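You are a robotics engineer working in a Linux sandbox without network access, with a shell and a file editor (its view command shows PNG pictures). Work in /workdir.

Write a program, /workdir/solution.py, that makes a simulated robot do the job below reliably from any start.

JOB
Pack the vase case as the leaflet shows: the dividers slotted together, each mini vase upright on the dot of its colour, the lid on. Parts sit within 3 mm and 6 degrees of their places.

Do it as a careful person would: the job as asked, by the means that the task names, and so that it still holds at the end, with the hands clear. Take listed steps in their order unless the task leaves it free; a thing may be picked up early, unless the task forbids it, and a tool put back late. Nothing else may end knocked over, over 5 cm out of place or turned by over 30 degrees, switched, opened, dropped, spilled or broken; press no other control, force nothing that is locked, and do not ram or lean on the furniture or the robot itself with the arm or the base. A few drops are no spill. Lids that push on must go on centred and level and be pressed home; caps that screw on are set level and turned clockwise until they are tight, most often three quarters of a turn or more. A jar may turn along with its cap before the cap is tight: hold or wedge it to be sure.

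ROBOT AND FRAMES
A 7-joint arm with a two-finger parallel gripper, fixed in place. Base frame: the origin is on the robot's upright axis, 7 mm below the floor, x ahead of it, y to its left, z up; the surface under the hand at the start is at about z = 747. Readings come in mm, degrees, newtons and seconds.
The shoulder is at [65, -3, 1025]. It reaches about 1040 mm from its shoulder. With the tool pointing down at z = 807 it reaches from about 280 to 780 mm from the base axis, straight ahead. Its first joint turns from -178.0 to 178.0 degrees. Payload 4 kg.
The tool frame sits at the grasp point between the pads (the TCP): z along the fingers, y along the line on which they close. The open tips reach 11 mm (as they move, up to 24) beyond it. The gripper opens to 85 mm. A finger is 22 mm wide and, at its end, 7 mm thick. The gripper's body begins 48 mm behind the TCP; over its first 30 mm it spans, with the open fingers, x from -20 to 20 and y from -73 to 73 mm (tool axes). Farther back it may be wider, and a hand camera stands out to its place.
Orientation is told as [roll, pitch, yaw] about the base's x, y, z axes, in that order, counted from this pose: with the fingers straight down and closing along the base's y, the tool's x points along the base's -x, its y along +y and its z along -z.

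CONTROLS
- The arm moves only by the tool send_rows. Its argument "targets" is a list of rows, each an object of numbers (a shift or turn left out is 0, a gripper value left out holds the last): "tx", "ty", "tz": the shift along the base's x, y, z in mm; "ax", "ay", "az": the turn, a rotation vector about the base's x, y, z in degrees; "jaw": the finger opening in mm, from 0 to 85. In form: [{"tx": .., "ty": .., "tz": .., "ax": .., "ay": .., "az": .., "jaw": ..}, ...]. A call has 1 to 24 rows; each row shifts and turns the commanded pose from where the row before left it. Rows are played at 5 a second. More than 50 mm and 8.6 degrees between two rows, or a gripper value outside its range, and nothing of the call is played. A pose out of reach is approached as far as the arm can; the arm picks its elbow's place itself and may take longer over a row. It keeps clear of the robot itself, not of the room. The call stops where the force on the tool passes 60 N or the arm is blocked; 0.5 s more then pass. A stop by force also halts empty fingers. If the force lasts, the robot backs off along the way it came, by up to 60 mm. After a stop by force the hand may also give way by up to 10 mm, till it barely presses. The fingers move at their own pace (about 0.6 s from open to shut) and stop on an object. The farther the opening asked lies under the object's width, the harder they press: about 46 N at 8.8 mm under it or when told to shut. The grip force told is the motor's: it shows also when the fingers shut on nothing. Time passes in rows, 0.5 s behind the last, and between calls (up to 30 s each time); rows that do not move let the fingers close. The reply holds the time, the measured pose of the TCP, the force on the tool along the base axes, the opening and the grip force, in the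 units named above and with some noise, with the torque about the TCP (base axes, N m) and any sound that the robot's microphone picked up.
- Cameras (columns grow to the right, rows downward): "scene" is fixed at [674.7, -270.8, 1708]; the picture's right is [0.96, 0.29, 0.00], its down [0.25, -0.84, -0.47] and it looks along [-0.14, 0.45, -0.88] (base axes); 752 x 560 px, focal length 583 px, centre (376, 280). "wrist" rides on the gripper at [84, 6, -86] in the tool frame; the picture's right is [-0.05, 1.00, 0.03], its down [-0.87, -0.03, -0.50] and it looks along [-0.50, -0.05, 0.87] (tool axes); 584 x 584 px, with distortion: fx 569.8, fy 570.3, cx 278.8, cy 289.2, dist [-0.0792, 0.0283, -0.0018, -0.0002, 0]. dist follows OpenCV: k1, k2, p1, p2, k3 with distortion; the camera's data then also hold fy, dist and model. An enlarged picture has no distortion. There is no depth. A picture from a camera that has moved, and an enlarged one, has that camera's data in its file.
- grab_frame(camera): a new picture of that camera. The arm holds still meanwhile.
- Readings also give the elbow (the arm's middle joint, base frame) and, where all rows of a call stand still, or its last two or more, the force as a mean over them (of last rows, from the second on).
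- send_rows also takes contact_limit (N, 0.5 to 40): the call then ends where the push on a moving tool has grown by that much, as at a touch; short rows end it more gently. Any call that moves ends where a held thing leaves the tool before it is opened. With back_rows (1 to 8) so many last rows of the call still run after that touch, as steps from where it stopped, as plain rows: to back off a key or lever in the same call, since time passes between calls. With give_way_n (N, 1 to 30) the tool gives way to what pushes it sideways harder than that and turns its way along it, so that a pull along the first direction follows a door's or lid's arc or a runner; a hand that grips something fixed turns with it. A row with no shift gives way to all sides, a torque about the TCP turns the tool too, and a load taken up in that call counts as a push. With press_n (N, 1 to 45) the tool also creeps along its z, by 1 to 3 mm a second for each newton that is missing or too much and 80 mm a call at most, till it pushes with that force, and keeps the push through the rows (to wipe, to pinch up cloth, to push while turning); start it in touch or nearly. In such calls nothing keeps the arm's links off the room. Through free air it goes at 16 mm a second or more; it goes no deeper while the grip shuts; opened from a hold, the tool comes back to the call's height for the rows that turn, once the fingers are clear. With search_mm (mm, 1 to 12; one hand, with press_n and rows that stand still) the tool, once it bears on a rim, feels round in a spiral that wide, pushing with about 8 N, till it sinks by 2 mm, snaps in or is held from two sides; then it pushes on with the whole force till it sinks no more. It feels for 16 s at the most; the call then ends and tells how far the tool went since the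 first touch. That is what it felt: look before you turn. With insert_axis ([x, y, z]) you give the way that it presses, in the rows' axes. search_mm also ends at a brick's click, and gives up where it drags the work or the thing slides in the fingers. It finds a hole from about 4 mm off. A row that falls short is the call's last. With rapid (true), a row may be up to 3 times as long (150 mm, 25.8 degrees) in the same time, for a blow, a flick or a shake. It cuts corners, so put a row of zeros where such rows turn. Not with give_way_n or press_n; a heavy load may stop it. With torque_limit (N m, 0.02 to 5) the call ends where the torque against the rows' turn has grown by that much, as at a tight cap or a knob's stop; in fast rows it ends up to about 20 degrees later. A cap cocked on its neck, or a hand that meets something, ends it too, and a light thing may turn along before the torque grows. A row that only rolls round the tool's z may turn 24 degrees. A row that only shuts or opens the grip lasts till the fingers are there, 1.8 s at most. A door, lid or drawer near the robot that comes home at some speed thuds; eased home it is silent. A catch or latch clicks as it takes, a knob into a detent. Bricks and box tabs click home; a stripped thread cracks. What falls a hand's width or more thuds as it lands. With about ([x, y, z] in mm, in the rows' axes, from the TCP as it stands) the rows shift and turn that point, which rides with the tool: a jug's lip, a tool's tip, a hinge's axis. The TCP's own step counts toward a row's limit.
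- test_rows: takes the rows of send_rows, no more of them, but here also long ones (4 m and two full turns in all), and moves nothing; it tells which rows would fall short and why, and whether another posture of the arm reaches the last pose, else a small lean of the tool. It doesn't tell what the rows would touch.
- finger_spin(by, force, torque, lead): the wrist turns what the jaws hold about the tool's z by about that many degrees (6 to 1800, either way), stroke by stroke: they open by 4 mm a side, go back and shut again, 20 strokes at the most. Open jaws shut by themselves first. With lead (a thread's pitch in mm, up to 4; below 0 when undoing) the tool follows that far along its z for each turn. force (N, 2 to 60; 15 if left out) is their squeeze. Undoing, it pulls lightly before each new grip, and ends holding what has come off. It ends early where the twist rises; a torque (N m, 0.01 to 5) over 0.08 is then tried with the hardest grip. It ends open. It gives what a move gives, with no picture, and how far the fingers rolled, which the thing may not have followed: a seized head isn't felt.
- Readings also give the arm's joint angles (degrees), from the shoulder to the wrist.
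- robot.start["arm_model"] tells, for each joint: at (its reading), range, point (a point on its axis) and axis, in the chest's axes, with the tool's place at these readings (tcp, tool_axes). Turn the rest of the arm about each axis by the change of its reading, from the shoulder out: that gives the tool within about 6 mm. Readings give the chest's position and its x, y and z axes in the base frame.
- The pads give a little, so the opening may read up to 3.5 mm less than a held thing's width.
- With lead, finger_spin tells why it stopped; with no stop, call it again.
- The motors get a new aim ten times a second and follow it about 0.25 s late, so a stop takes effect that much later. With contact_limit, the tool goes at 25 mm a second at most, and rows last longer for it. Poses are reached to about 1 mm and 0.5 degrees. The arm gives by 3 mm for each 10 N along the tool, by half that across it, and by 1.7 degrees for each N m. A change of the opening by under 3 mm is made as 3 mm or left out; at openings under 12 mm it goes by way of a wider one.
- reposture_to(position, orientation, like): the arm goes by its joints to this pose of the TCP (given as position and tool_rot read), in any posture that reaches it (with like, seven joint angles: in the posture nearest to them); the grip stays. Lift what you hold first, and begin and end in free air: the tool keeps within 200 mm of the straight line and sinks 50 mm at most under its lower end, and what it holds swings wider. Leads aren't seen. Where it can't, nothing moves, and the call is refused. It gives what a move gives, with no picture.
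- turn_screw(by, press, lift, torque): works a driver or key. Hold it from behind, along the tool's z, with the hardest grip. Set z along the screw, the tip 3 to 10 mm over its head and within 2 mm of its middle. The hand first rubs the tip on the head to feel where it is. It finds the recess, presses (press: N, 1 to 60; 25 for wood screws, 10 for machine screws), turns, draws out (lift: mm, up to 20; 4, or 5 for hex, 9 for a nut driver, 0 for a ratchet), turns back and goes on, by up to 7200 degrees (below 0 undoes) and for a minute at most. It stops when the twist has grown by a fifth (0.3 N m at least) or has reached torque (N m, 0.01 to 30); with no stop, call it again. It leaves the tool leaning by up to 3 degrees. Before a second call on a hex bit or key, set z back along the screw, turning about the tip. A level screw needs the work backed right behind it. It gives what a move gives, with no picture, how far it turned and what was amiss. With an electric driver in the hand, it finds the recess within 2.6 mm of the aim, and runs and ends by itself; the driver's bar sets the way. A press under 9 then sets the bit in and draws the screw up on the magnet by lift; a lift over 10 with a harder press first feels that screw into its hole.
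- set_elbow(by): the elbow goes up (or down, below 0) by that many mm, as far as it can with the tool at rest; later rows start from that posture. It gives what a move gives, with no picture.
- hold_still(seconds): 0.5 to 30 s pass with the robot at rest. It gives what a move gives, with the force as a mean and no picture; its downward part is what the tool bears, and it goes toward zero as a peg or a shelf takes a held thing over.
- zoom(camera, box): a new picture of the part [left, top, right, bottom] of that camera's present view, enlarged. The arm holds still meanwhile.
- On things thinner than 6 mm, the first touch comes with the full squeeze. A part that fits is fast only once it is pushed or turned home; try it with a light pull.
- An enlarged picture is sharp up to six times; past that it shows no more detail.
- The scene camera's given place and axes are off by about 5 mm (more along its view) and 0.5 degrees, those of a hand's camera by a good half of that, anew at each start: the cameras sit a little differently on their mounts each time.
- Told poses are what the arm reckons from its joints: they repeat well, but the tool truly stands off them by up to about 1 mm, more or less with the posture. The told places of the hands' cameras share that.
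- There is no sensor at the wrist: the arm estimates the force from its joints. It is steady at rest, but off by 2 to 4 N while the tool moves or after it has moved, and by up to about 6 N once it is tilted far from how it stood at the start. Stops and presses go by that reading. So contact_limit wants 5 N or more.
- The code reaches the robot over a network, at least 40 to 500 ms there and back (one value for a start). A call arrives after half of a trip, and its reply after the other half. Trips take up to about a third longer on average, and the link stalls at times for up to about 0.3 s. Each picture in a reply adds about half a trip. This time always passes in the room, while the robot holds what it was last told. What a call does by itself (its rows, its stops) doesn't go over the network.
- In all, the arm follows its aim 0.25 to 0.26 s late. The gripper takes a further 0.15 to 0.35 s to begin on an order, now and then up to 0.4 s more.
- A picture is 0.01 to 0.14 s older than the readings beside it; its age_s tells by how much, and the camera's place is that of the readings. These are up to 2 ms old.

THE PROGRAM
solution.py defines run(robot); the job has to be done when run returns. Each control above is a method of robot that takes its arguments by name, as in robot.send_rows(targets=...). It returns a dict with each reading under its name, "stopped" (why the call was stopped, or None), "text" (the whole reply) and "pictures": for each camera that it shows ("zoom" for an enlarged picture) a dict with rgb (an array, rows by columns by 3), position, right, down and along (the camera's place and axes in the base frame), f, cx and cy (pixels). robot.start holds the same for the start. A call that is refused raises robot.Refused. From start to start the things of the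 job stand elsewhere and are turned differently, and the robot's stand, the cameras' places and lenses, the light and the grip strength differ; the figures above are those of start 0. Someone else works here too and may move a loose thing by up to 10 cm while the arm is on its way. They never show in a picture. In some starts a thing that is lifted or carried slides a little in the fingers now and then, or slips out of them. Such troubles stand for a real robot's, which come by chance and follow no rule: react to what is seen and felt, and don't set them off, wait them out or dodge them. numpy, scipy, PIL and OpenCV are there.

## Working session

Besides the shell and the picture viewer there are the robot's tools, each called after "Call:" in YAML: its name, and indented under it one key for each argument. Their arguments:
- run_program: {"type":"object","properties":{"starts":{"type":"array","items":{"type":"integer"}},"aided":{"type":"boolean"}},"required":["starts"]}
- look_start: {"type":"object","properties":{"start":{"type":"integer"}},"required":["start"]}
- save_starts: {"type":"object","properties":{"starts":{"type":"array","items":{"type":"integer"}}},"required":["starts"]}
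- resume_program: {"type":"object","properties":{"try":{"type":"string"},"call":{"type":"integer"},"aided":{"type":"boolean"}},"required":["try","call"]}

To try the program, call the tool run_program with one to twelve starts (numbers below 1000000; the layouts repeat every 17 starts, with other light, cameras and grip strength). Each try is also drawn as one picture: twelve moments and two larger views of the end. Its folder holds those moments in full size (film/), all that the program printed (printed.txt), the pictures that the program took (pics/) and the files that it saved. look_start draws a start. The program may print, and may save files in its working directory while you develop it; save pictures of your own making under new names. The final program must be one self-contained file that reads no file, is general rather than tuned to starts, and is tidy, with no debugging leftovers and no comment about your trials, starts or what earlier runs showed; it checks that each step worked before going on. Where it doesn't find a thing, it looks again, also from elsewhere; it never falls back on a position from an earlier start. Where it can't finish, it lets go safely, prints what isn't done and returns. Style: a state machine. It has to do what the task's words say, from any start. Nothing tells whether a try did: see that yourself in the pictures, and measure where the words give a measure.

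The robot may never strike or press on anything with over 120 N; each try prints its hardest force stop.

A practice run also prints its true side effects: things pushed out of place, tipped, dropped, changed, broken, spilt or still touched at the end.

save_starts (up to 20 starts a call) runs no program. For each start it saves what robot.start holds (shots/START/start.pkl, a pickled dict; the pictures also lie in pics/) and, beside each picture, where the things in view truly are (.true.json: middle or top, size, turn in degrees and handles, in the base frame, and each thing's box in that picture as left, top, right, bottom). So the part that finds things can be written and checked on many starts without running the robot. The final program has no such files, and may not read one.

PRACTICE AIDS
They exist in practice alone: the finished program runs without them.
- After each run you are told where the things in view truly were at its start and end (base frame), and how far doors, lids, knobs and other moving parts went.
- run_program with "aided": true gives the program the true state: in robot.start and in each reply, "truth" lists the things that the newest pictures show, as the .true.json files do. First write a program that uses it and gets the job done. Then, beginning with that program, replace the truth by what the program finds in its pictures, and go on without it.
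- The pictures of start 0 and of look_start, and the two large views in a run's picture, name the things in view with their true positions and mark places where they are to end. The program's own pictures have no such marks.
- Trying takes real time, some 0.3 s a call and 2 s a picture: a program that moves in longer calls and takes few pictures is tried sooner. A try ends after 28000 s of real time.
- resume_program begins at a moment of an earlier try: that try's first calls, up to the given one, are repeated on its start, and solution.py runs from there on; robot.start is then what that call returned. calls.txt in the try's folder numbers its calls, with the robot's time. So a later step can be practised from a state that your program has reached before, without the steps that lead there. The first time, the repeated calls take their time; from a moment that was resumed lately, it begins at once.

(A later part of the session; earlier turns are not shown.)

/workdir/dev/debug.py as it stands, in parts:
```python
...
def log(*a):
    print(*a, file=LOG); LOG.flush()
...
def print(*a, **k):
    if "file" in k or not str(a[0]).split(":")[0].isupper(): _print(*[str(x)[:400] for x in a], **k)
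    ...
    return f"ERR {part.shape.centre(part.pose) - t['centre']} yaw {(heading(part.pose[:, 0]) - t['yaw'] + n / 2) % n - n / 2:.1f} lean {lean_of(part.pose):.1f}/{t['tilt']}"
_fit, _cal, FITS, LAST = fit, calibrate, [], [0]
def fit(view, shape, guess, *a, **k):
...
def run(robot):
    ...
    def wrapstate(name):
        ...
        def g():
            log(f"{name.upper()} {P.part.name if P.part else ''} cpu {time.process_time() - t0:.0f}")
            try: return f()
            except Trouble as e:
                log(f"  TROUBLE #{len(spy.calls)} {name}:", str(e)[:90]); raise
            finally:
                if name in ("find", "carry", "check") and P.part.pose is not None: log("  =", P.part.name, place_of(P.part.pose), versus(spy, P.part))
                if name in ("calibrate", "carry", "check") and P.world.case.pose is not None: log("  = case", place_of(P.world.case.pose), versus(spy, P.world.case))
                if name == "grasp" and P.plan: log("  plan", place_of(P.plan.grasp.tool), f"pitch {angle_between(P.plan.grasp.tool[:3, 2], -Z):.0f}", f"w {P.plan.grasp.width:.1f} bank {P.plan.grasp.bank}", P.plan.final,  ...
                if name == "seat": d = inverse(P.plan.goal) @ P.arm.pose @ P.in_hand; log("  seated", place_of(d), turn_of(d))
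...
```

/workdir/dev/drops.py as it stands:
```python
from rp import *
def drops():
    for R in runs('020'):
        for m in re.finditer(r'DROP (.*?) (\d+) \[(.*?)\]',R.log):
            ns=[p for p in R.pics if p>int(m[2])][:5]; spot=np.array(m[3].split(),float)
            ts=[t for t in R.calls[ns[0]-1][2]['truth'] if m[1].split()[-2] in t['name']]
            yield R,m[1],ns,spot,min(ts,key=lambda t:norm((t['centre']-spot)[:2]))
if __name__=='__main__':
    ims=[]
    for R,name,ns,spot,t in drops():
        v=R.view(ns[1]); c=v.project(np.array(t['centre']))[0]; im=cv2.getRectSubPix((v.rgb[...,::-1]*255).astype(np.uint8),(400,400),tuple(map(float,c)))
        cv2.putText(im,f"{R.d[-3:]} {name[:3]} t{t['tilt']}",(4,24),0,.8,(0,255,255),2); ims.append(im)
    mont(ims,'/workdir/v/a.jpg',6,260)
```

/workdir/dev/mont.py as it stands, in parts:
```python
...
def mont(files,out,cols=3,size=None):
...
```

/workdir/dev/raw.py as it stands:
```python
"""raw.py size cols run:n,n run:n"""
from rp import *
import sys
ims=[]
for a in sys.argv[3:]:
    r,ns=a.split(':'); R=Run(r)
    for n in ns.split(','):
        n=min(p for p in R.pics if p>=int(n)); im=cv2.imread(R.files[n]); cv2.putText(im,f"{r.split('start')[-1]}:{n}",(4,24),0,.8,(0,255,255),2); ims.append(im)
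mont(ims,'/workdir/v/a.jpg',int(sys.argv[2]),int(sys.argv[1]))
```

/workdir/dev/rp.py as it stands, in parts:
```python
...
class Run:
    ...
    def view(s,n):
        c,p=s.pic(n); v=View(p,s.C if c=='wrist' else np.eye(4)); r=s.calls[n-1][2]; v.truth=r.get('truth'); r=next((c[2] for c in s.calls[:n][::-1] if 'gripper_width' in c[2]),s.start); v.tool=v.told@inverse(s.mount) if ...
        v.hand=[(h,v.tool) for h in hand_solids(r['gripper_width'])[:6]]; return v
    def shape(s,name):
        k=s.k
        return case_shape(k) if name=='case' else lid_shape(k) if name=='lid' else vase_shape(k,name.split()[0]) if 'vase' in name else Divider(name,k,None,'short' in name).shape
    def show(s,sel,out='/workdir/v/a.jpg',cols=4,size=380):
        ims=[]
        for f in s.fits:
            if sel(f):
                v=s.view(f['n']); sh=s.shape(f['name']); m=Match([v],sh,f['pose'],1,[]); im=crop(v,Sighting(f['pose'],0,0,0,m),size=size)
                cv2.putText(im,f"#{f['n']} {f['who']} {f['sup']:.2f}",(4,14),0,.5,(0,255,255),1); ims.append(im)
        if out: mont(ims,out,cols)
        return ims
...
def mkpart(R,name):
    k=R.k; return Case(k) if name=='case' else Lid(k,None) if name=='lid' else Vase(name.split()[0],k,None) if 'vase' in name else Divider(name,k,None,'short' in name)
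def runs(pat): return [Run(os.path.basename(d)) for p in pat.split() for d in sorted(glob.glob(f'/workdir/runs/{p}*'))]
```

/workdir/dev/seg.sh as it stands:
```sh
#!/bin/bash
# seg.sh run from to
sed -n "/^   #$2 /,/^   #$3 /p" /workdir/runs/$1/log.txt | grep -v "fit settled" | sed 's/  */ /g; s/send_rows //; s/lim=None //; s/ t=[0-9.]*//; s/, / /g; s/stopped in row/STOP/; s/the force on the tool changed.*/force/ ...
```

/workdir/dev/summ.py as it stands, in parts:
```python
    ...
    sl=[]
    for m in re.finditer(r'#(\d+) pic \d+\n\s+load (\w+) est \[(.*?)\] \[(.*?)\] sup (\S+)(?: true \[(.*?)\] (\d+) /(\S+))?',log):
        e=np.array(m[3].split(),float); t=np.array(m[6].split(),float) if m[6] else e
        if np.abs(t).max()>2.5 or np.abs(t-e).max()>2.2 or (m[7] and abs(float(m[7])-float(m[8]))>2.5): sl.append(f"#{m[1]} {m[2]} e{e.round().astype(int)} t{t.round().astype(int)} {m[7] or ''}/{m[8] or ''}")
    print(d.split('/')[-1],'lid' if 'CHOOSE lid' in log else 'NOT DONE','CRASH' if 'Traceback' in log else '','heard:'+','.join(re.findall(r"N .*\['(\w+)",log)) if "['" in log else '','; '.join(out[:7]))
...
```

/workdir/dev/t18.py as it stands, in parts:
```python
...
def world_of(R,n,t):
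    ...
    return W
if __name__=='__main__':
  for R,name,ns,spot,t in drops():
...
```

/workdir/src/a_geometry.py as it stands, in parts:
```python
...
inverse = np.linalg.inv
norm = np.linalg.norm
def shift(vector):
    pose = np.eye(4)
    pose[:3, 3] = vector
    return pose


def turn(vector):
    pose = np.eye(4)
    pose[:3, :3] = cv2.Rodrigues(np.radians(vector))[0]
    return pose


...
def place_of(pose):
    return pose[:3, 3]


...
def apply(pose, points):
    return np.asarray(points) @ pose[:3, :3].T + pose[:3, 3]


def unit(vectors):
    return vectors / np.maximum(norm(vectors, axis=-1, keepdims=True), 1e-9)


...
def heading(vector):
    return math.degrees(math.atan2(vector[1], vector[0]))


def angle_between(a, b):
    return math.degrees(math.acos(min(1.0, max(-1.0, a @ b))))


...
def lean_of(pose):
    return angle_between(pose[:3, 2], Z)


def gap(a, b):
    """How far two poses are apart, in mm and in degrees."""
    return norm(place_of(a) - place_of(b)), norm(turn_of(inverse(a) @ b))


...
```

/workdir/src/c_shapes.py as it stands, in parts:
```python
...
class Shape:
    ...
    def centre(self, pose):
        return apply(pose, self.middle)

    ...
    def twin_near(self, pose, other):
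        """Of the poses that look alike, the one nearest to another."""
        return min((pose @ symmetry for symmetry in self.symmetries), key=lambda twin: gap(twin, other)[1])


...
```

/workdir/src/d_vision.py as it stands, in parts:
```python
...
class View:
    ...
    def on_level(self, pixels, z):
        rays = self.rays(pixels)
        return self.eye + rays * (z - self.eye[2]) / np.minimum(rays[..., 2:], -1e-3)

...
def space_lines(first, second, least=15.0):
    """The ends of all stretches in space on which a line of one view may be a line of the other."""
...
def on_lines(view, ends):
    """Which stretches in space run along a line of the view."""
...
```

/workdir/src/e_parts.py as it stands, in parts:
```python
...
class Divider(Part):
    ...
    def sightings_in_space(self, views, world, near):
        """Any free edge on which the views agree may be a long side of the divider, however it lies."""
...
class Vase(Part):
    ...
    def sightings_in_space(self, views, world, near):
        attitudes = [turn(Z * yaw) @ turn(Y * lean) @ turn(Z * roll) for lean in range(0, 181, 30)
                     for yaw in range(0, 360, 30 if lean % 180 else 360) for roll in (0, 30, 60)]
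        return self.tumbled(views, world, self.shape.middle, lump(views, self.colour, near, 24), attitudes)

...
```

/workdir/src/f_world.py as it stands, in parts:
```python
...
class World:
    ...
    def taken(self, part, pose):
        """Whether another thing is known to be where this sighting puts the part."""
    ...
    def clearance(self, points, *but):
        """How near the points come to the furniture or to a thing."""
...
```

Call:
run_program:
  starts: [8,13,104,107,109,114]
  aided: true

```text
start 8: the program ran to its end; ended at 842 s after 360 calls; force stops 0; side effects: the hand isn't clear of case; case cross1 was dropped, not set down; picture: runs/021_start8/film.png
truly, at the start (base frame, mm): vase case middle [464.0, 265.0, 766.0], turned -64.0 degrees; long divider middle [582.0, 364.0, 764.0], turned 132.0 degrees; short divider middle [421.0, 495.0, 764.0], turned 132.0 degrees; short divider middle [442.0, 532.0, 764.0], turned 130.0 degrees; red mini vase middle [793.0, 62.0, 776.0], turned -48.0 degrees; orange mini vase middle [713.0, 272.0, 776.0], turned 161.0 degrees; yellow mini vase middle [630.0, 239.0, 776.0], turned 114.0 degrees; green mini vase middle [765.0, -69.0, 762.0], turned -149.0 degrees; blue mini vase middle [549.0, -8.0, 771.0], turned 4.0 degrees; purple mini vase middle [511.0, 111.0, 776.0], turned 94.0 degrees; clear case lid middle [306.0, 467.0, 780.0], turned -81.0 degrees
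truly, at the end (base frame, mm): vase case middle [465.0, 265.0, 766.0], turned -63.0 degrees; long divider middle [465.0, 265.0, 769.0], turned -63.0 degrees; short divider middle [476.0, 243.0, 769.0], turned 27.0 degrees; short divider middle [448.0, 375.0, 751.0], turned 39.0 degrees; red mini vase middle [793.0, 62.0, 776.0], turned -48.0 degrees; yellow mini vase middle [630.0, 239.0, 776.0], turned 114.0 degrees; green mini vase middle [765.0, -69.0, 762.0], turned -149.0 degrees; blue mini vase middle [549.0, -8.0, 771.0], turned 4.0 degrees; purple mini vase middle [511.0, 111.0, 776.0], turned 94.0 degrees; clear case lid middle [306.0, 467.0, 780.0], turned -81.0 degrees; blue project board middle [513.0, 302.0, 749.0], turned -48.0 degrees; vase case leaflet middle [792.0, 476.0, 874.0], turned -47.0 degrees
Not done: second short divider, yellow vase, orange vase, red vase, purple vase, blue vase, green vase, lid

start 13: the program ran to its end; ended at 653 s after 274 calls; force stops 0; side effects: none; picture: runs/021_start13/film.png
truly, at the start (base frame, mm): vase case middle [329.0, 328.0, 774.0], turned 84.0 degrees; long divider middle [446.0, 484.0, 772.0], turned 141.0 degrees; short divider middle [280.0, 604.0, 772.0], turned 140.0 degrees; short divider middle [294.0, 633.0, 772.0], turned 158.0 degrees; red mini vase middle [670.0, 376.0, 785.0], turned 111.0 degrees; orange mini vase middle [246.0, 454.0, 785.0], turned 139.0 degrees; yellow mini vase middle [532.0, 257.0, 785.0], turned -7.0 degrees; green mini vase middle [664.0, 104.0, 785.0], turned -40.0 degrees; blue mini vase middle [569.0, 84.0, 785.0], turned 87.0 degrees; purple mini vase middle [644.0, 204.0, 785.0], turned -117.0 degrees; clear case lid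 middle [128.0, 504.0, 789.0], turned 65.0 degrees; blue project board middle [404.0, 419.0, 757.0], turned -40.0 degrees
truly, at the end (base frame, mm): vase case middle [330.0, 324.0, 774.0], turned 83.0 degrees; long divider middle [330.0, 324.0, 778.0], turned 83.0 degrees; short divider middle [283.0, 435.0, 767.0], turned 36.0 degrees; short divider middle [333.0, 349.0, 778.0], turned 172.0 degrees; red mini vase middle [670.0, 376.0, 785.0], turned 110.0 degrees; orange mini vase middle [246.0, 454.0, 785.0], turned 139.0 degrees; yellow mini vase middle [532.0, 257.0, 785.0], turned -7.0 degrees; green mini vase middle [664.0, 104.0, 785.0], turned -40.0 degrees; blue mini vase middle [569.0, 84.0, 785.0], turned 87.0 degrees; purple mini vase middle [644.0, 204.0, 785.0], turned -117.0 degrees; clear case lid middle [128.0, 504.0, 789.0], turned 65.0 degrees; blue project board middle [404.0, 419.0, 757.0], turned -40.0 degrees; vase case leaflet middle [531.0, 699.0, 881.0], turned -44.0 degrees
Not done: second short divider, yellow vase, orange vase, red vase, purple vase, blue vase, green vase, lid

start 104: the program ran to its end; ended at 1022 s after 477 calls; force stops 0; side effects: none; picture: runs/021_start104/film.png
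truly, at the start (base frame, mm): vase case middle [436.0, 296.0, 770.0], turned -132.0 degrees; long divider middle [519.0, 372.0, 768.0], turned 132.0 degrees; short divider middle [360.0, 503.0, 768.0], turned 132.0 degrees; short divider middle [385.0, 515.0, 768.0], turned 137.0 degrees; red mini vase middle [761.0, 9.0, 766.0], turned 50.0 degrees; orange mini vase middle [625.0, -93.0, 772.0], turned -51.0 degrees; yellow mini vase middle [736.0, 128.0, 780.0], turned -62.0 degrees; green mini vase middle [543.0, -66.0, 775.0], turned -4.0 degrees; blue mini vase middle [369.0, 175.0, 780.0], turned -72.0 degrees; purple mini vase middle [622.0, 156.0, 780.0], turned -34.0 degrees; clear case lid middle [231.0, 479.0, 784.0], turned -23.0 degrees; blue project board middle [450.0, 310.0, 753.0], turned -48.0 degrees
truly, at the end (base frame, mm): vase case middle [436.0, 296.0, 770.0], turned -132.0 degrees; long divider middle [435.0, 296.0, 773.0], turned -132.0 degrees; short divider middle [452.0, 314.0, 773.0], turned -42.0 degrees; short divider middle [420.0, 278.0, 773.0], turned 138.0 degrees; red mini vase middle [486.0, 315.0, 785.0], turned -43.0 degrees; orange mini vase middle [453.0, 279.0, 785.0], turned -42.0 degrees; yellow mini vase middle [421.0, 243.0, 785.0], turned -42.0 degrees; green mini vase middle [449.0, 348.0, 785.0], turned 48.0 degrees; blue mini vase middle [418.0, 312.0, 785.0], turned -132.0 degrees; purple mini vase middle [383.0, 276.0, 785.0], turned -43.0 degrees; clear case lid middle [435.0, 295.0, 806.0], turned -132.0 degrees; blue project board middle [450.0, 310.0, 753.0], turned -48.0 degrees; vase case leaflet middle [674.0, 520.0, 878.0], turned -46.0 degrees

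start 107: the program ran to its end; ended at 609 s after 262 calls; force stops 0; side effects: case cross0 was dropped, not set down; picture: runs/021_start107/film.png
truly, at the start (base frame, mm): vase case middle [528.0, 266.0, 757.0], turned -146.0 degrees; long divider middle [609.0, 371.0, 755.0], turned 128.0 degrees; short divider middle [429.0, 487.0, 755.0], turned 134.0 degrees; short divider middle [464.0, 512.0, 755.0], turned 132.0 degrees; red mini vase middle [689.0, 249.0, 767.0], turned 34.0 degrees; orange mini vase middle [501.0, 65.0, 763.0], turned -61.0 degrees; yellow mini vase middle [829.0, 121.0, 767.0], turned -114.0 degrees; green mini vase middle [375.0, 302.0, 767.0], turned 96.0 degrees; blue mini vase middle [651.0, -24.0, 767.0], turned 94.0 degrees; purple mini vase middle [776.0, 176.0, 767.0], turned -144.0 degrees; clear case lid middle [259.0, 478.0, 772.0], turned -12.0 degrees; blue project board middle [532.0, 293.0, 740.0], turned -46.0 degrees
truly, at the end (base frame, mm): vase case middle [524.0, 263.0, 757.0], turned -146.0 degrees; long divider middle [524.0, 263.0, 761.0], turned -146.0 degrees; short divider middle [457.0, 318.0, 742.0], turned 24.0 degrees; short divider middle [464.0, 512.0, 755.0], turned 132.0 degrees; red mini vase middle [689.0, 249.0, 767.0], turned 34.0 degrees; orange mini vase middle [501.0, 65.0, 763.0], turned -61.0 degrees; yellow mini vase middle [829.0, 121.0, 767.0], turned -114.0 degrees; green mini vase middle [375.0, 302.0, 767.0], turned 96.0 degrees; blue mini vase middle [651.0, -24.0, 767.0], turned 94.0 degrees; purple mini vase middle [776.0, 176.0, 767.0], turned -144.0 degrees; clear case lid middle [259.0, 478.0, 772.0], turned -12.0 degrees; blue project board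 middle [532.0, 293.0, 740.0], turned -46.0 degrees; vase case leaflet middle [667.0, 582.0, 865.0], turned -42.0 degrees
Not done: first short divider, second short divider, yellow vase, orange vase, red vase, purple vase, blue vase, green vase, lid

start 109: the program ran to its end; ended at 829 s after 368 calls; force stops 0; side effects: none; picture: runs/021_start109/film.png
truly, at the start (base frame, mm): vase case middle [485.0, 255.0, 764.0], turned 120.0 degrees; long divider middle [623.0, 379.0, 762.0], turned 133.0 degrees; short divider middle [436.0, 485.0, 762.0], turned 134.0 degrees; short divider middle [488.0, 505.0, 762.0], turned 134.0 degrees; red mini vase middle [870.0, 127.0, 775.0], turned 86.0 degrees; orange mini vase middle [736.0, 235.0, 775.0], turned -45.0 degrees; yellow mini vase middle [542.0, 100.0, 775.0], turned -174.0 degrees; green mini vase middle [717.0, -65.0, 775.0], turned 113.0 degrees; blue mini vase middle [661.0, -3.0, 775.0], turned 2.0 degrees; purple mini vase middle [798.0, 46.0, 775.0], turned 115.0 degrees; clear case lid middle [347.0, 447.0, 779.0], turned -48.0 degrees; blue project board middle [553.0, 288.0, 747.0], turned -48.0 degrees
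truly, at the end (base frame, mm): vase case middle [485.0, 254.0, 764.0], turned 120.0 degrees; long divider middle [485.0, 254.0, 768.0], turned 120.0 degrees; short divider middle [473.0, 276.0, 768.0], turned -136.0 degrees; short divider middle [498.0, 232.0, 768.0], turned 30.0 degrees; red mini vase middle [870.0, 127.0, 775.0], turned 86.0 degrees; orange mini vase middle [736.0, 235.0, 775.0], turned -45.0 degrees; yellow mini vase middle [434.0, 285.0, 785.0], turned -145.0 degrees; green mini vase middle [717.0, -65.0, 775.0], turned 113.0 degrees; blue mini vase middle [661.0, -3.0, 775.0], turned 2.0 degrees; purple mini vase middle [798.0, 46.0, 775.0], turned 115.0 degrees; clear case lid middle [347.0, 447.0, 779.0], turned -48.0 degrees; blue project board middle [553.0, 288.0, 747.0], turned -48.0 degrees
Not done: yellow vase, orange vase, red vase, purple vase, blue vase, green vase, lid

start 114: the program ran to its end; ended at 693 s after 266 calls; force stops 0; side effects: none; picture: runs/021_start114/film.png
truly, at the start (base frame, mm): vase case middle [489.0, 387.0, 763.0], turned 49.0 degrees; long divider middle [615.0, 433.0, 761.0], turned 138.0 degrees; short divider middle [470.0, 549.0, 761.0], turned 140.0 degrees; short divider middle [494.0, 563.0, 761.0], turned 126.0 degrees; red mini vase middle [640.0, 108.0, 774.0], turned -79.0 degrees; orange mini vase middle [880.0, 124.0, 774.0], turned 79.0 degrees; yellow mini vase middle [825.0, 155.0, 774.0], turned 31.0 degrees; green mini vase middle [702.0, 320.0, 774.0], turned 57.0 degrees; blue mini vase middle [605.0, 261.0, 774.0], turned 4.0 degrees; purple mini vase middle [732.0, 67.0, 774.0], turned -109.0 degrees; clear case lid middle [279.0, 506.0,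 778.0], turned 16.0 degrees
truly, at the end (base frame, mm): vase case middle [490.0, 385.0, 763.0], turned 50.0 degrees; long divider middle [490.0, 385.0, 767.0], turned 50.0 degrees; short divider middle [468.0, 458.0, 761.0], turned 50.0 degrees; short divider middle [494.0, 563.0, 761.0], turned 126.0 degrees; red mini vase middle [640.0, 108.0, 774.0], turned -79.0 degrees; orange mini vase middle [880.0, 124.0, 774.0], turned 79.0 degrees; yellow mini vase middle [825.0, 155.0, 774.0], turned 31.0 degrees; green mini vase middle [702.0, 320.0, 774.0], turned 57.0 degrees; blue mini vase middle [605.0, 261.0, 774.0], turned 4.0 degrees; purple mini vase middle [732.0, 67.0, 774.0], turned -109.0 degrees; clear case lid middle [279.0, 506.0, 778.0], turned 16.0 degrees; blue project board middle [549.0, 345.0, 746.0], turned -48.0 degrees; vase case leaflet middle [769.0, 588.0, 871.0], turned -45.0 degrees
Not done: first short divider, second short divider, yellow vase, orange vase, red vase, purple vase, blue vase, green vase, lid
```

```bash
cd /workdir/dev && cat > tr.sh <<'E'
#!/bin/bash
# tr.sh run [from] [n]
sed -n "/^   #${2:-1} /,\$p" /workdir/runs/$1/log.txt | awk '/^[A-Z]+ /{st=$1} /TROUBLE|^      study|^  plan/{print} /^  = / && st=="FIND"{print}' | sed 's/  */ /g; s/\[ /[/g; s/ \]/]/g; s/the //g; s/ divider//; s/ short//; s/TROUBLE //; s/\([0-9]\)\.[0-9]*/\1/g; s/arm did not arrive: //' | cut -c1-95 | head -${3:-40}
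E
chmod +x tr.sh; for s in 8 107; do echo == $s; ./tr.sh 021_start$s 1 34; done
```

```text
== 8
 = long [582 363 749] ERR [0 -0 -0] yaw -0 lean 0/0
 plan [-12 0 37] pitch 0 w 2 bank 0 True [464 264 755]
 #38 carry: DROP long 0
 #47 check: long does not sit right
 study long True 0
 = long [491 286 779] ERR [0 -1 0] yaw -0 lean 103/101
 plan [-12 23 14] pitch 90 w 28 bank 0 False [265 525 793]
 study long True 0
 = long [267 525 794] ERR [0 -0 -0] yaw -0 lean 89/90
 plan [-45 0 37] pitch 0 w 2 bank -16 True [464 264 755]
 = first [420 494 749] ERR [-0 -0 -0] yaw -0 lean 0/0
 plan [-25 0 37] pitch 0 w 2 bank 0 True [475 243 755]
 #122 carry: DROP first 0
 study first True 1
 = first [436 415 749] ERR [0 -0 -0] yaw -0 lean 0/0
 plan [25 -0 37] pitch 0 w 2 bank 0 True [475 243 755]
 = second [442 530 749] ERR [0 -1 -0] yaw -0 lean 0/0
 plan [-25 0 37] pitch 0 w 2 bank 0 True [454 286 755]
 #165 carry: DROP second 0
 study second True 0
 = second [429 388 758] ERR [0 -0 1] yaw 0 lean 70/75
 #186 grasp: fingers missed second
 plan [12 -23 14] pitch 90 w 28 bank 0 False [350 412 793]
 study second True 1
 = second [433 387 758] ERR [-0 -1 1] yaw 0 lean 69/73
 #206 grasp: hand has no room to move second
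 plan [12 -23 14] pitch 90 w 28 bank 0 False [350 412 793]
 study second True 1
 = second [433 387 758] ERR [-0 -1 1] yaw 0 lean 69/73
 #227 grasp: fingers missed second
 plan [-12 -23 14] pitch 90 w 28 bank 0 False [351 412 793]
 study second True 1
 = second [434 387 757] ERR [-0 -0 1] yaw 0 lean 68/72
 plan [12 -23 14] pitch 90 w 28 bank 0 False [351 412 793]
== 107
 = long [608 371 739] ERR [-0 0 -1] yaw 0 lean 0/0
 plan [-12 0 38] pitch 0 w 2 bank 0 True [527 266 745]
 #37 carry: DROP long 0
 #46 check: long does not sit right
 study long True 0
 = long [539 284 760] ERR [-0 -0 -1] yaw -0 lean 88/93
 plan [-12 -23 14] pitch 90 w 28 bank 0 False [310 429 784]
 study long True 0
 = long [311 428 787] ERR [-1 -0 -0] yaw 0 lean 94/90
 plan [-45 0 38] pitch 0 w 2 bank 24 True [527 266 745]
 = first [428 487 739] ERR [-0 0 -1] yaw 0 lean 0/0
 plan [-25 0 38] pitch 0 w 2 bank 0 True [502 249 745]
 #127 carry: DROP first 0
 study first True 0
 = first [450 330 740] ERR [-0 -0 -1] yaw 0 lean 90/90
 #139 grasp: hand has no room to move first
 plan [-25 0 38] pitch 0 w 2 bank 0 True [502 249 745]
 study first True 0
 = first [449 330 740] ERR [-1 -0 -1] yaw 0 lean 90/90
 #159 grasp: hand has no room to move first
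 plan [-25 0 38] pitch 0 w 2 bank 0 True [502 249 745]
 study first True 0
 = first [450 330 740] ERR [-0 -0 -1] yaw 0 lean 90/90
 #171 grasp: hand has no room to move first
 plan [-25 0 38] pitch 0 w 2 bank 0 True [502 249 745]
 study first True 0
 = first [450 330 740] ERR [-0 -0 -1] yaw 0 lean 90/90
 #183 grasp: hand has no room to move first
 plan [-25 0 38] pitch 0 w 2 bank 0 True [502 249 745]
 study first True 0
 = first [450 330 740] ERR [-1 -0 -1] yaw 0 lean 90/90
 #203 grasp: hand has no room to move first
 plan [-25 0 38] pitch 0 w 2 bank 0 True [502 249 745]
 study first True 0
```

```bash
cd /workdir/dev && sed -i 's/if name == "grasp" and P.plan:/if name == "grasp" and P.plan and P.plan is not LAST[1]: LAST[1] = P.plan;/; s/LAST = fit, calibrate, \[\], \[0\]/LAST = fit, calibrate, [], [0, 0]/' debug.py && sed -i 's/TROUBLE|^      study|/TROUBLE|^      study.*False|/' tr.sh; for s in 13 114 109; do echo == $s; ./tr.sh 021_start$s 1 300 | awk '{k=$0; sub(/#[0-9]+/,"",k); if(c[k]++<2) print}' | head -24; done; ./tr.sh 021_start8 228 100 | grep "#"; python - <<'E'
from rp import *
ims=[]
for s in (8,13,107,109,114):
    R=Run(f'021_start{s}'); n=[int(x) for x in re.findall(r'#(\d+) pic \d+\n(?:      .*\n)*?      study',R.log)][-1]
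    for k in ([-3,0] if s==109 else [0]):
        m=R.pics[R.pics.index(n)+k]; im=cv2.imread(R.files[m])[90:490,90:490].copy(); cv2.putText(im,f"{s}:{m}",(4,24),0,.8,(0,255,255),2); ims.append(im)
mont(ims,'/workdir/v/a.jpg',3,380)
E
```

```text
== 13
 = long [446 483 757] ERR [0 -0 -0] yaw -0 lean 0/0
 plan [-12 0 38] pitch 0 w 2 bank 0 True [329 327 763]
 #37 carry: DROP long 0
 = long [406 432 757] ERR [0 -0 -0] yaw -0 lean 0/0
 plan [12 -0 38] pitch 0 w 2 bank 0 True [329 327 763]
 = first [294 632 757] ERR [0 -0 -0] yaw -0 lean 0/0
 plan [25 -0 38] pitch 0 w 2 bank 0 True [331 353 763]
 #80 carry: DROP first 0
 = first [318 449 757] ERR [0 -0 -0] yaw -0 lean 0/0
 plan [25 -0 38] pitch 0 w 2 bank 0 True [331 353 763]
 = second [279 603 757] ERR [-0 -0 -0] yaw 1 lean 0/0
 plan [25 -0 38] pitch 0 w 2 bank 0 True [326 303 763]
 #123 carry: DROP second 0
 study second False 0
 #146 find: second is not clear to see
 = second [284 431 757] ERR [4 -5 2] yaw 0 lean 0/135
 study second False 0
 = second [274 443 756] ERR [0 -1 -1] yaw 0 lean 42/135
 plan [33 -0 38] pitch 0 w 2 bank -24 True [326 302 763]
 #189 seat: second does not go down
 #200 seat: second does not go down
== 114
 = long [614 432 746] ERR [-0 -0 0] yaw -0 lean 0/0
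 plan [-12 0 38] pitch 0 w 2 bank 0 True [488 386 752]
 #35 carry: stopped in row 16: held thing left tool; commanded pos
 #44 check: long does not sit right
 = long [499 385 768] ERR [-0 -0 0] yaw 0 lean 95/92
 #64 grasp: hand has no room to move long
 plan [-12 0 38] pitch 0 w 2 bank 0 True [488 386 752]
 = long [499 385 767] ERR [-0 -0 1] yaw 0 lean 86/92
 plan [-12 23 14] pitch 90 w 28 bank 0 False [233 449 792]
 = long [233 448 795] ERR [-0 -0 0] yaw -0 lean 95/90
 plan [-58 0 38] pitch 0 w 2 bank -16 True [488 386 752]
 = first [469 548 746] ERR [-0 -0 0] yaw 0 lean 0/0
 plan [-25 0 38] pitch 0 w 2 bank 0 True [506 403 752]
 #131 carry: DROP first 0
 = first [464 460 746] ERR [-0 -0 -0] yaw -0 lean 17/18
 #143 grasp: hand has no room to move first
 plan [-25 0 38] pitch 0 w 2 bank 0 True [506 403 752]
 = first [464 460 747] ERR [-0 -0 0] yaw 0 lean 17/18
 #163 grasp: hand has no room to move first
 = first [464 460 746] ERR [-0 0 -0] yaw 0 lean 17/18
 = first [464 460 746] ERR [-0 -0 -0] yaw 0 lean 17/18
 = first [464 460 747] ERR [-0 -0 0] yaw 0 lean 18/18
 = first [464 460 747] ERR [-0 0 0] yaw 0 lean 17/18
 = first [464 460 747] ERR [-0 -0 -0] yaw -0 lean 17/18
== 109
 = long [622 379 746] ERR [-0 0 -0] yaw -0 lean 0/0
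 plan [12 -0 39] pitch 0 w 2 bank 0 True [484 255 753]
 #37 carry: DROP long 0
 = long [563 301 767] ERR [-0 -0 -0] yaw 0 lean 74/76
 plan [-58 0 39] pitch 0 w 2 bank 16 True [484 255 753]
 = first [486 505 747] ERR [-1 0 -0] yaw 0 lean 0/0
 plan [-25 0 39] pitch 0 w 2 bank 0 True [471 276 753]
 #85 carry: DROP first 0
 = first [483 453 752] ERR [-0 0 -0] yaw 0 lean 6/7
 plan [25 -0 39] pitch 0 w 2 bank 0 True [471 276 753]
 #105 carry: stopped in row 5: held thing left tool; commanded pose
 = first [435 484 747] ERR [-0 -0 -0] yaw 0 lean 0/0
 plan [25 -0 39] pitch 0 w 2 bank 0 True [471 276 753]
 = second [483 446 747] ERR [-2 -1 -5] yaw 2 lean 0/6
 plan [25 -0 39] pitch 0 w 2 bank 0 True [497 232 752]
 #156 carry: DROP second 0
 = second [502 361 748] ERR [-0 0 0] yaw -0 lean 90/90
 plan [-38 -23 14] pitch 90 w 29 bank 0 False [274 461 793]
 = second [274 460 793] ERR [-0 -0 -0] yaw 0 lean 87/90
 plan [-33 0 39] pitch 0 w 2 bank 7 True [497 232 753]
 = yellow vase [541 100 747] ERR [-0 0 -0] yaw -0 lean 0/0
 plan [0 0 54] pitch 0 w 44 bank 0 True [436 285 753]
 #233 carry: DROP yellow vase 0
 #245 check: yellow vase does not sit right
 #274 grasp: hand has no room to move second
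 #295 grasp: fingers missed second
 #316 grasp: fingers missed second
 #336 grasp: hand has no room to move second
 #357 grasp: fingers missed second
```

View /workdir/v/a.jpg

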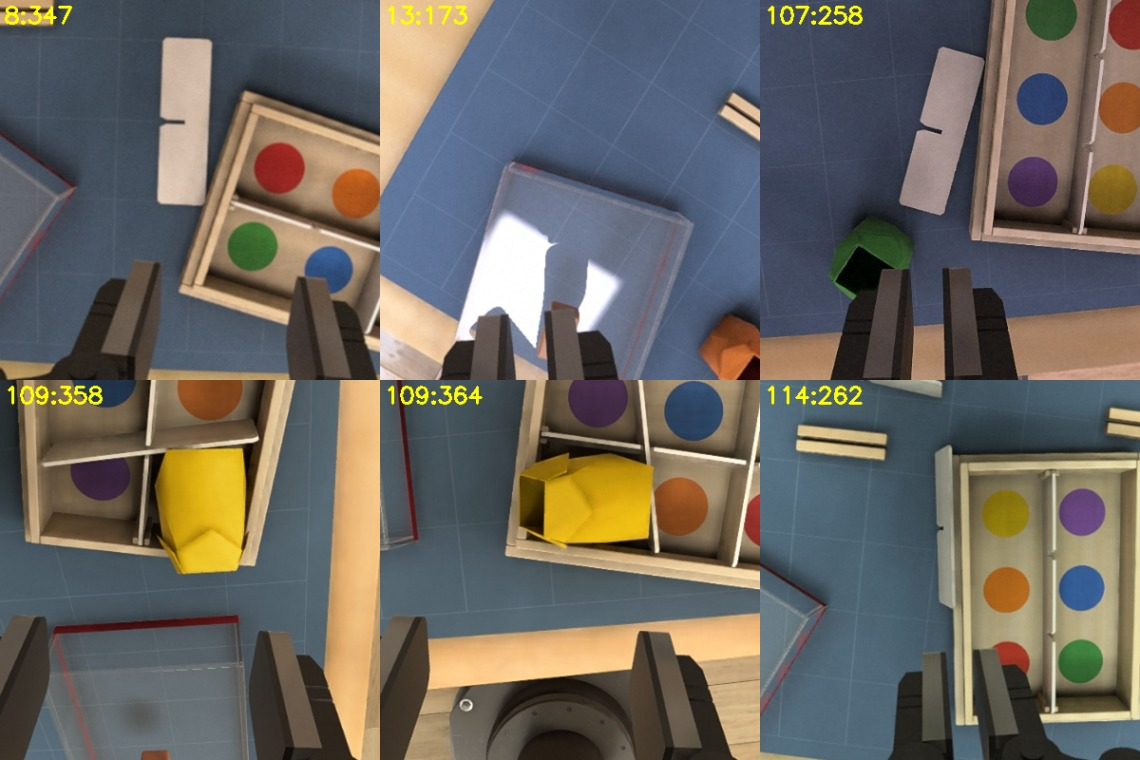

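```bash
cd /workdir/dev && ./seg.sh 021_start8 183 186 | grep "#"; ./seg.sh 021_start8 285 295 | grep -v "pic\|fit"; ./seg.sh 021_start8 354 360 | grep "#"; ./tr.sh 021_start109 245 30;  grep -A1 "study second" ../runs/021_start13/log.txt | grep study;  python raw.py 380 4 021_start13:127,129,131,133
```

```text
 #183 n=1 p=[432.1 380.1 785.4] r=[19.6 -10.4 -121.0] F=[0.5 2.1 3.0] w=24.0 0.0N 
 #184 n=1 p=[432.3 379.7 785.4] r=[19.7 -10.4 -121.0] F=[0.7 2.0 3.2] w=24.0 0.1N 
 #185 n=1 p=[432.3 379.6 785.4] r=[19.7 -10.4 -121.0] F=[0.8 1.7 3.6] w=24.0 0.0N 
 #186 n=1 p=[432.4 379.3 785.3] r=[19.7 -10.4 -121.0] F=[0.7 1.4 3.7] w=24.0 0.5N 
 review orange sup 0.44 shown 0.88 d [-4.1 0.4 0.4] [-0.5 0.6 -0.4]
 discover orange sup 0.86 shown 0.37 d [ 0.1 0. -0.1] [-0.3 0. -0.9]
 discover orange sup 0.86 shown 0.38 d [ 1.1 0.4 -0.1] [-0. 0.1 -0.5]
 discover orange sup 1.00 shown 0.22 d [-2.6 -3.2 0.9] [ 0.5 -0.4 0.2]
 discover orange sup 0.75 shown 0.40 d [ 1.3 -0.1 -0.1] [0.5 0.3 1. ]
 discover orange sup 0.87 shown 0.32 d [ 2.9 -4. 0.2] [-0.9 -0.6 0. ]
 discover orange sup 0.89 shown 0.31 d [ 3. -4.1 0.3] [-1.1 -0.7 -0.3]
 discover orange sup 0.61 shown 0.26 d [-0. -0.1 -0.1] [-0.8 -0.3 0.6]
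 discover orange sup 0.49 shown 0.87 d [-1. 0.3 -0. ] [2.3 1.4 0.9]
 discover orange sup 0.48 shown 0.86 d [-0.7 0.3 -0. ] [2.2 1. 0.4]
 discover orange sup 0.59 shown 0.20 d [ 0. -7.9 -0. ] [-0.4 -0.3 0.2]
 discover orange sup 0.50 shown 0.27 d [ 4.1 0.3 -1.4] [0.1 0.2 0.1]
 discover orange sup 0.35 shown 0.18 d [-0.1 0.2 -0.5] [ 0.8 0.3 -0.1]
 discover orange sup 0.31 shown 0.36 d [ 2.1 -4.1 8.7] [-9.1 3.3 0.1]
 discover orange sup 0.59 shown 0.33 d [0.8 0.3 0.2] [-3.2 -2.5 -0.5]
 discover orange sup 0.50 shown 0.61 d [-0.4 -1.3 0.3] [-2.9 1. -0.4]
 study second short divider True 0.93
 #286 reposture_to n=0 p=[411.8 334.1 946.7] r=[4.4 16.3 -138.9] F=[1.5 -0.2 1.4] w=33.9 0.0N 
 = second short divider [432.93 387.07 750.68] ERR [ 0.02 -0.68 -0.32] yaw -0.0 lean 90.0/90
GRASP second short divider cpu 176
 #287 n=7 p=[469.3 405.3 825.5] r=[0.2 0.0 -134.0] F=[1.6 0.4 0.8] w=33.9 0.0N 
 #289 n=1 p=[469.1 404.6 819.5] r=[0.2 0.0 -134.0] F=[1.7 0.7 0.3] w=34.6 0.0N 
 #290 n=15 lim=6.0 p=[468.8 404.4 774.7] r=[0.2 0.0 -134.0] F=[0.0 1.0 2.1] w=33.9 0.1N 
 #291 n=4 p=[469.3 404.7 772.9] r=[0.1 0.0 -133.9] F=[-0.5 1.3 3.7] w=34.6 0.4N 
 #292 n=1 p=[469.5 405.9 774.9] r=[0.2 0.1 -133.9] F=[-0.5 1.4 7.3] w=23.0 0.3N 
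 #293 n=1 p=[469.6 405.9 774.9] r=[0.2 0.1 -133.9] F=[-0.3 1.4 7.2] w=23.0 0.6N 
 #294 n=1 p=[469.6 405.9 774.9] r=[0.2 0.1 -133.9] F=[-0.3 1.5 7.2] w=23.0 0.6N 
 #295 n=1 p=[469.7 405.9 775.0] r=[0.2 0.2 -133.9] F=[-0.2 1.4 7.1] w=23.0 0.1N 
 #354 n=1 p=[474.8 401.4 774.9] r=[0.1 0.1 -137.9] F=[0.5 -0.5 6.7] w=23.7 0.2N 
 #355 n=1 p=[474.9 401.4 774.9] r=[0.2 0.1 -137.9] F=[0.5 -0.5 6.5] w=23.7 0.8N 
 #356 n=1 p=[474.9 401.5 774.9] r=[0.2 0.1 -137.9] F=[0.7 -0.2 6.7] w=23.7 0.5N 
 #357 n=1 p=[475.0 401.5 774.9] r=[0.2 0.1 -137.9] F=[0.8 -0.1 6.3] w=23.7 0.4N 
 TROUBLE #357 grasp: the fingers missed the second short divider
 #358 n=1 p=[475.0 401.6 775.0] r=[0.2 0.1 -137.9] F=[1.1 0.0 6.5] w=23.7 0.1N 
 #359 n=1 p=[474.9 401.5 775.1] r=[0.2 0.1 -137.9] F=[2.0 0.5 -0.3] w=33.6 0.1N 
 #360 n=4 p=[474.6 401.5 801.2] r=[0.2 0.2 -137.9] F=[1.3 1.6 0.3] w=33.6 0.1N 
 #245 check: yellow vase does not sit right
 = yellow vase [448 267 769] ERR [-0 -0 0] yaw -12 lean 55/56
 #265 grasp: hand has no room to move yellow vase
 plan [0 0 54] pitch 0 w 44 bank 0 True [436 285 753]
 = yellow vase [448 267 769] ERR [-0 0 0] yaw 0 lean 55/56
 #277 grasp: hand has no room to move yellow vase
 plan [0 0 54] pitch 0 w 44 bank 0 True [436 285 753]
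 = yellow vase [448 267 769] ERR [-0 0 0] yaw 0 lean 55/56
 #289 grasp: hand has no room to move yellow vase
 plan [0 0 54] pitch 0 w 44 bank 0 True [436 285 753]
 = yellow vase [448 267 769] ERR [-0 0 0] yaw 0 lean 56/56
 #309 grasp: hand has no room to move yellow vase
 plan [0 0 54] pitch 0 w 44 bank 0 True [436 285 753]
 = yellow vase [448 268 769] ERR [-0 0 0] yaw 0 lean 55/56
 #321 grasp: hand has no room to move yellow vase
 plan [0 0 54] pitch 0 w 44 bank 0 True [436 285 753]
 = yellow vase [448 267 769] ERR [-0 0 0] yaw 0 lean 55/56
 #333 grasp: hand has no room to move yellow vase
 plan [0 0 54] pitch 0 w 44 bank 0 True [436 285 753]
 = yellow vase [448 267 769] ERR [-0 0 0] yaw 0 lean 56/56
 #353 grasp: hand has no room to move yellow vase
 plan [0 0 54] pitch 0 w 44 bank 0 True [436 285 753]
 = yellow vase [448 267 769] ERR [-0 0 0] yaw 0 lean 55/56
 #365 grasp: hand has no room to move yellow vase
 plan [0 0 54] pitch 0 w 44 bank 0 True [436 285 753]
      study second short divider False 0.97
      study second short divider False 0.94
      study second short divider True 0.92
```

View /workdir/v/a.jpg

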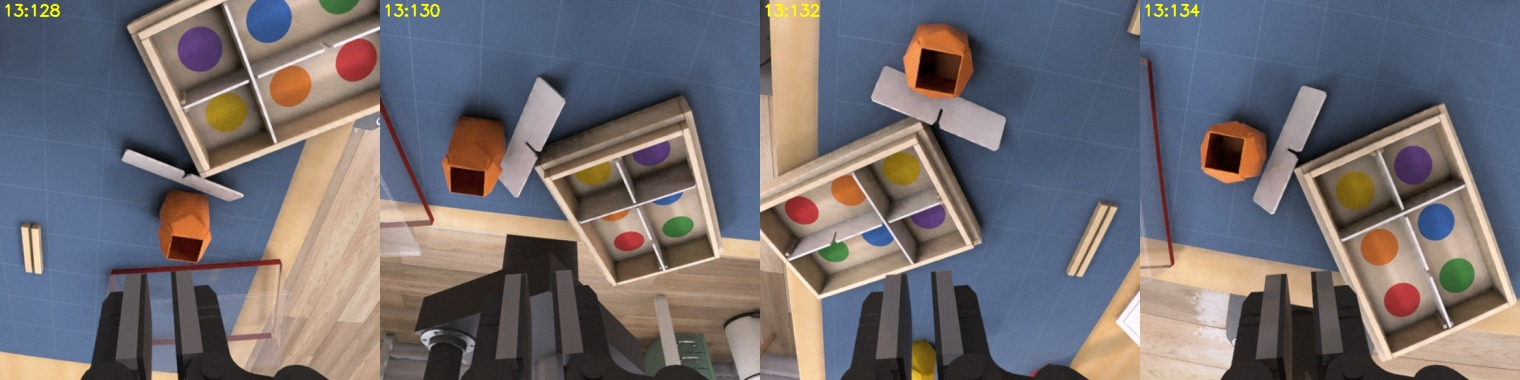

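```bash
cd /workdir/dev && cat > t21.py <<'E'
from t18 import *
from multiprocessing import Pool
def studies(pat):
    for R in runs(pat):
        seen=[]
        for m in re.finditer(r'#(\d+) pic \d+\n(?:      .*\n)*?      study (.*) (True|False)',R.log):
            i=R.pics.index(int(m[1])); ns=R.pics[i-3:i+1]; v=R.view(ns[-1]); near=v.on_level(v.centre+[0,-70],R.level+20)
            key='lid' if m[2]=='lid' else m[2].split()[-2]
            ts=[t for n in ns for t in R.calls[n-1][2]['truth'] if key in t['name'] and 'board' not in t['name']]
            if not ts: continue
            t=min(ts,key=lambda t:norm(t['centre']-near))
            if t['centre'] in seen or norm(t['centre']-near)>130: continue
            seen.append(t['centre']); yield R,m[2],ns,near,t
def one(i):
    R,name,ns,near,t=D[i]
    V=[R.view(n) for n in ns]; W=world_of(R,ns[-1],t); t0=time.time(); p=mkpart(R,name)
    S=sorted(p.sightings_in_space(V,W,near),key=lambda s:-s.merit); o=f"{R.d.split('start')[1]}:{ns[-1]} {name[:3]} t{t['tilt']} {time.time()-t0:.0f}s"; seen=[]
    for s in S:
        if any(max(gap(p.shape.twin_near(s.pose,q),q))<2 for q in seen) or len(seen)>1: continue
        seen.append(s.pose); o+=f" | {norm(p.shape.centre(s.pose)-t['centre']):.1f} {lean_of(s.pose):.0f} m{s.merit} s{s.support:.2f} e{s.error:.2f}"+(' TAKEN' if W.taken(p,s.pose) else '')
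    return o
if __name__=='__main__':
    D=list(studies(sys.argv[1]))
    with Pool(2) as P: print('\n'.join(P.map(one,range(len(D)))))
E
OMP_NUM_THREADS=1 python t21.py 021; grep "= case" ../runs/021_start13/log.txt | head -12 | tail -4
```

```text
104:65 lon t85 12s | 0.7 82 m697 s0.95 e0.18 | 1.0 87 m687 s0.94 e0.22
104:89 lon t90 11s | 1.1 94 m702 s0.94 e0.20 | 1.1 86 m418 s0.76 e0.35
104:176 sec t90 10s | 0.4 86 m539 s0.99 e0.13 | 0.4 94 m399 s0.86 e0.24
104:200 sec t90 7s | 0.4 90 m480 s0.94 e0.24 | 0.4 90 m382 s0.85 e0.33
104:291 red t92 3s | 0.7 92 m416 s0.85 e0.28 | 2.0 102 m-40 s0.47 e0.67
104:323 red t0 3s | 0.5 0 m633 s1.00 e0.16 | 1.0 2 m312 s0.73 e0.46
104:393 blu t0 3s | 0.9 0 m560 s0.96 e0.22 | 4.5 2 m-57 s0.45 e0.69
104:458 lid t0 4s | 0.5 0 m849 s0.76 e0.48 | 1.3 4 m-203 s0.44 e0.69
107:65 lon t93 12s | 1.9 89 m648 s0.91 e0.19 | 1.0 99 m618 s0.89 e0.22
107:89 lon t90 12s | 1.3 95 m618 s0.89 e0.23 | 2.3 88 m524 s0.83 e0.27
107:138 fir t90 8s | 2.4 94 m441 s0.93 e0.17 | 100.6 154 m58 s0.64 e0.49 TAKEN
109:48 lon t76 13s | 0.4 74 m744 s0.97 e0.14 | 0.5 106 m474 s0.80 e0.29
109:97 fir t7 10s | 1.2 7 m481 s0.96 e0.16 | 1.2 173 m446 s0.93 e0.20
109:124 fir t6 9s | 0.7 6 m492 s0.97 e0.13 | 0.7 174 m462 s0.94 e0.17
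109:167 sec t90 10s | 1.0 85 m449 s0.93 e0.20 | 2.9 96 m312 s0.79 e0.31
109:199 sec t90 8s | 1.2 95 m368 s0.84 e0.27 | 1.2 85 m230 s0.71 e0.37
109:264 yel t56 3s | 0.8 56 m484 s0.90 e0.25 | 1.0 56 m134 s0.61 e0.53
114:63 lon t92 13s | 0.5 96 m634 s0.90 e0.22 | 2.0 86 m624 s0.89 e0.25
114:99 lon t90 11s | 0.8 96 m744 s0.97 e0.21 | 0.8 84 m480 s0.80 e0.35
114:142 fir t18 9s | 0.4 17 m424 s0.96 e0.13 | 108.1 1 m276 s0.99 e0.09 TAKEN
13:48 lon t0 12s | 0.5 1 m714 s0.97 e0.12 | 0.5 179 m660 s0.94 e0.16
13:91 fir t0 10s | 0.7 0 m474 s0.97 e0.16 | 0.7 180 m435 s0.93 e0.20
13:134 sec t135 11s | 97.6 0 m204 s0.81 e0.31 TAKEN | 99.5 6 m192 s0.94 e0.18 TAKEN
8:66 lon t101 12s | 1.3 104 m768 s0.98 e0.16 | 1.3 76 m518 s0.83 e0.29
8:90 lon t90 10s | 1.3 89 m608 s0.88 e0.24 | 1.3 91 m330 s0.71 e0.38
8:133 fir t0 8s | 0.3 0 m499 s0.97 e0.14 | 0.3 180 m447 s0.92 e0.18
8:176 sec t75 9s | 1.5 71 m531 s0.99 e0.10 | 1.5 109 m387 s0.86 e0.23
8:205 sec t73 8s | 1.5 70 m544 s1.00 e0.08 | 1.6 110 m398 s0.87 e0.21
8:238 sec t72 7s | 1.2 68 m544 s1.00 e0.09 | 1.1 112 m400 s0.87 e0.22
8:273 sec t90 8s | 0.8 94 m532 s1.00 e0.11 | 0.8 86 m388 s0.86 e0.22
8:306 sec t90 8s | 1.5 93 m457 s0.94 e0.16 | 96.3 1 m187 s0.91 e0.22 TAKEN
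8:335 sec t90 8s | 1.4 94 m456 s0.95 e0.14 | 1.4 86 m321 s0.82 e0.26
  = case [329.1  328.25 757.06] ERR [ 0.11 -0.75 -0.3 ] yaw 0.1 lean 0.0/0
  = case [329.15 328.06 757.07] ERR [ 0.16  0.06 -0.3 ] yaw 0.1 lean 0.0/0
  = case [329.47 327.35 757.03] ERR [ 0.48 -0.65 -0.34] yaw 0.0 lean 0.0/0
  = case [330.61 326.98 756.95] ERR [ 0.62 -0.02 -0.42] yaw 0.0 lean 0.0/0
```

```bash
cd /workdir/dev && python - <<'E'
from t21 import *
R,name,ns,near,t=[d for d in studies('021_start13') if d[2][-1]==134][0]
views=[R.view(n) for n in ns]; world=world_of(R,ns[-1],t); self=mkpart(R,name)
ends = np.vstack([space_lines(*pair) for pair in itertools.combinations(views, 2)])
ends = ends[(abs(ends - near - Z * 30) < [250, 250, 62]).all(axis=(1, 2))]
cnt=sum(on_lines(view, ends) for view in views)
worth = (cnt - 2.5) * np.sqrt(norm(ends[:, 1] - ends[:, 0], axis=1))
edges = []
for i in np.argsort(-worth)[:(worth > -99).sum()]:
    a,b=ends[i]
    new = all(norm(apply(inverse(edge), [a, b])[:, 1:], axis=1).max() > 3 for edge in edges)
    good=norm((a+b)/2-t['centre'])<45 and abs((heading(b-a)-t['yaw']+90)%180-90)<4 and abs(unit(b-a)[2])<.1
    if good: print(len(edges),new,cnt[i],norm(b-a).round(),(a+b)/2-t['centre'],world.clearance((a + b)[None] / 2, self).round(1))
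    if worth[i]>0 and new and norm(b - a) < 2 * self.half + 5 and world.clearance((a + b)[None] / 2, self) > 0.7:
        edges.append(shift((a + b) / 2) @ turn(Z * heading(b - a)) @ turn(Y * (angle_between(unit(b - a), Z) - 90)))
print(len(edges),[ (p.name,place_of(p.pose)) for p in world.parts if 'div' in p.name])
E
```

```text
4 True 4 62.0 [ 6.85 17.5  -9.99] 1.9
6 False 4 54.0 [10.9  20.37 -9.55] 2.3
6 False 4 53.0 [10.44 20.16 -9.72] 2.2
6 True 4 45.0 [27.5   5.46  8.19] 20.1
7 False 4 45.0 [27.25  5.6   8.87] 20.8
7 False 4 44.0 [-14.41 -24.82   8.46] 10.6
7 False 4 44.0 [27.47  5.38  9.48] 21.4
7 False 4 44.0 [27.18  5.18  9.33] 21.2
7 False 4 44.0 [27.31  5.3   9.43] 21.3
8 False 4 44.0 [-14.24 -24.76   9.99] 10.4
9 False 4 40.0 [ 16.61  24.73 -11.22] 0.7
9 False 4 39.0 [ 16.28  24.79 -10.31] 1.6
10 False 4 36.0 [-17.77 -27.51   9.57] 13.7
10 False 4 36.0 [-17.86 -27.38   9.26] 13.8
10 False 4 36.0 [-18.04 -27.28   8.89] 13.9
10 True 4 31.0 [-19.46 -26.94  11.82] 15.4
11 False 4 30.0 [-18.11 -26.77  13.08] 14.1
15 False 4 27.0 [-22.01 -28.14  13.26] 17.8
15 False 4 27.0 [-22.29 -28.19  10.55] 18.1
15 False 4 23.0 [-36.61 -13.98  -9.7 ] 2.2
17 False 4 20.0 [-26.03 -31.84   6.83] 18.7
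17 False 4 19.0 [-23.96 -29.33  10.41] 19.6
17 False 4 19.0 [-24.05 -29.44  10.25] 19.7
45 True 3 31.0 [-17.68 -27.5   14.72] 13.6
50 True 3 28.0 [-23.47 -28.74   4.89] 16.8
70 True 3 20.0 [-17.39 -21.01  21.14] 14.0
75 False 3 18.0 [-17.42 -21.41  21.7 ] 13.9
77 False 3 17.0 [-29.57  -8.88  -9.69] 2.2
79 True 3 17.0 [-26.99 -33.76   2.5 ] 14.4
87 False 3 16.0 [-15.86 -25.68   4.34] 11.9
88 False 3 15.0 [-16.51 -24.95   6.96] 12.7
89 False 3 15.0 [-17.26 -24.13   9.91] 13.5
90 True 2 19.0 [-10.94 -23.34  31.44] 13.3
90 True 2 20.0 [-15.42 -21.64  24.17] 11.9
90 True 2 20.0 [-18.86 -26.1   17.44] 14.9
90 True 2 37.0 [30.21 11.62 23.91] 30.5
90 True 2 41.0 [27.2   4.2  31.63] 22.8
90 False 2 42.0 [22.14  7.66 21.14] 25.7
90 [('long divider', array([329.  , 329.  , 763.34])), ('short divider', array([332.  , 354.  , 763.34]))]
```

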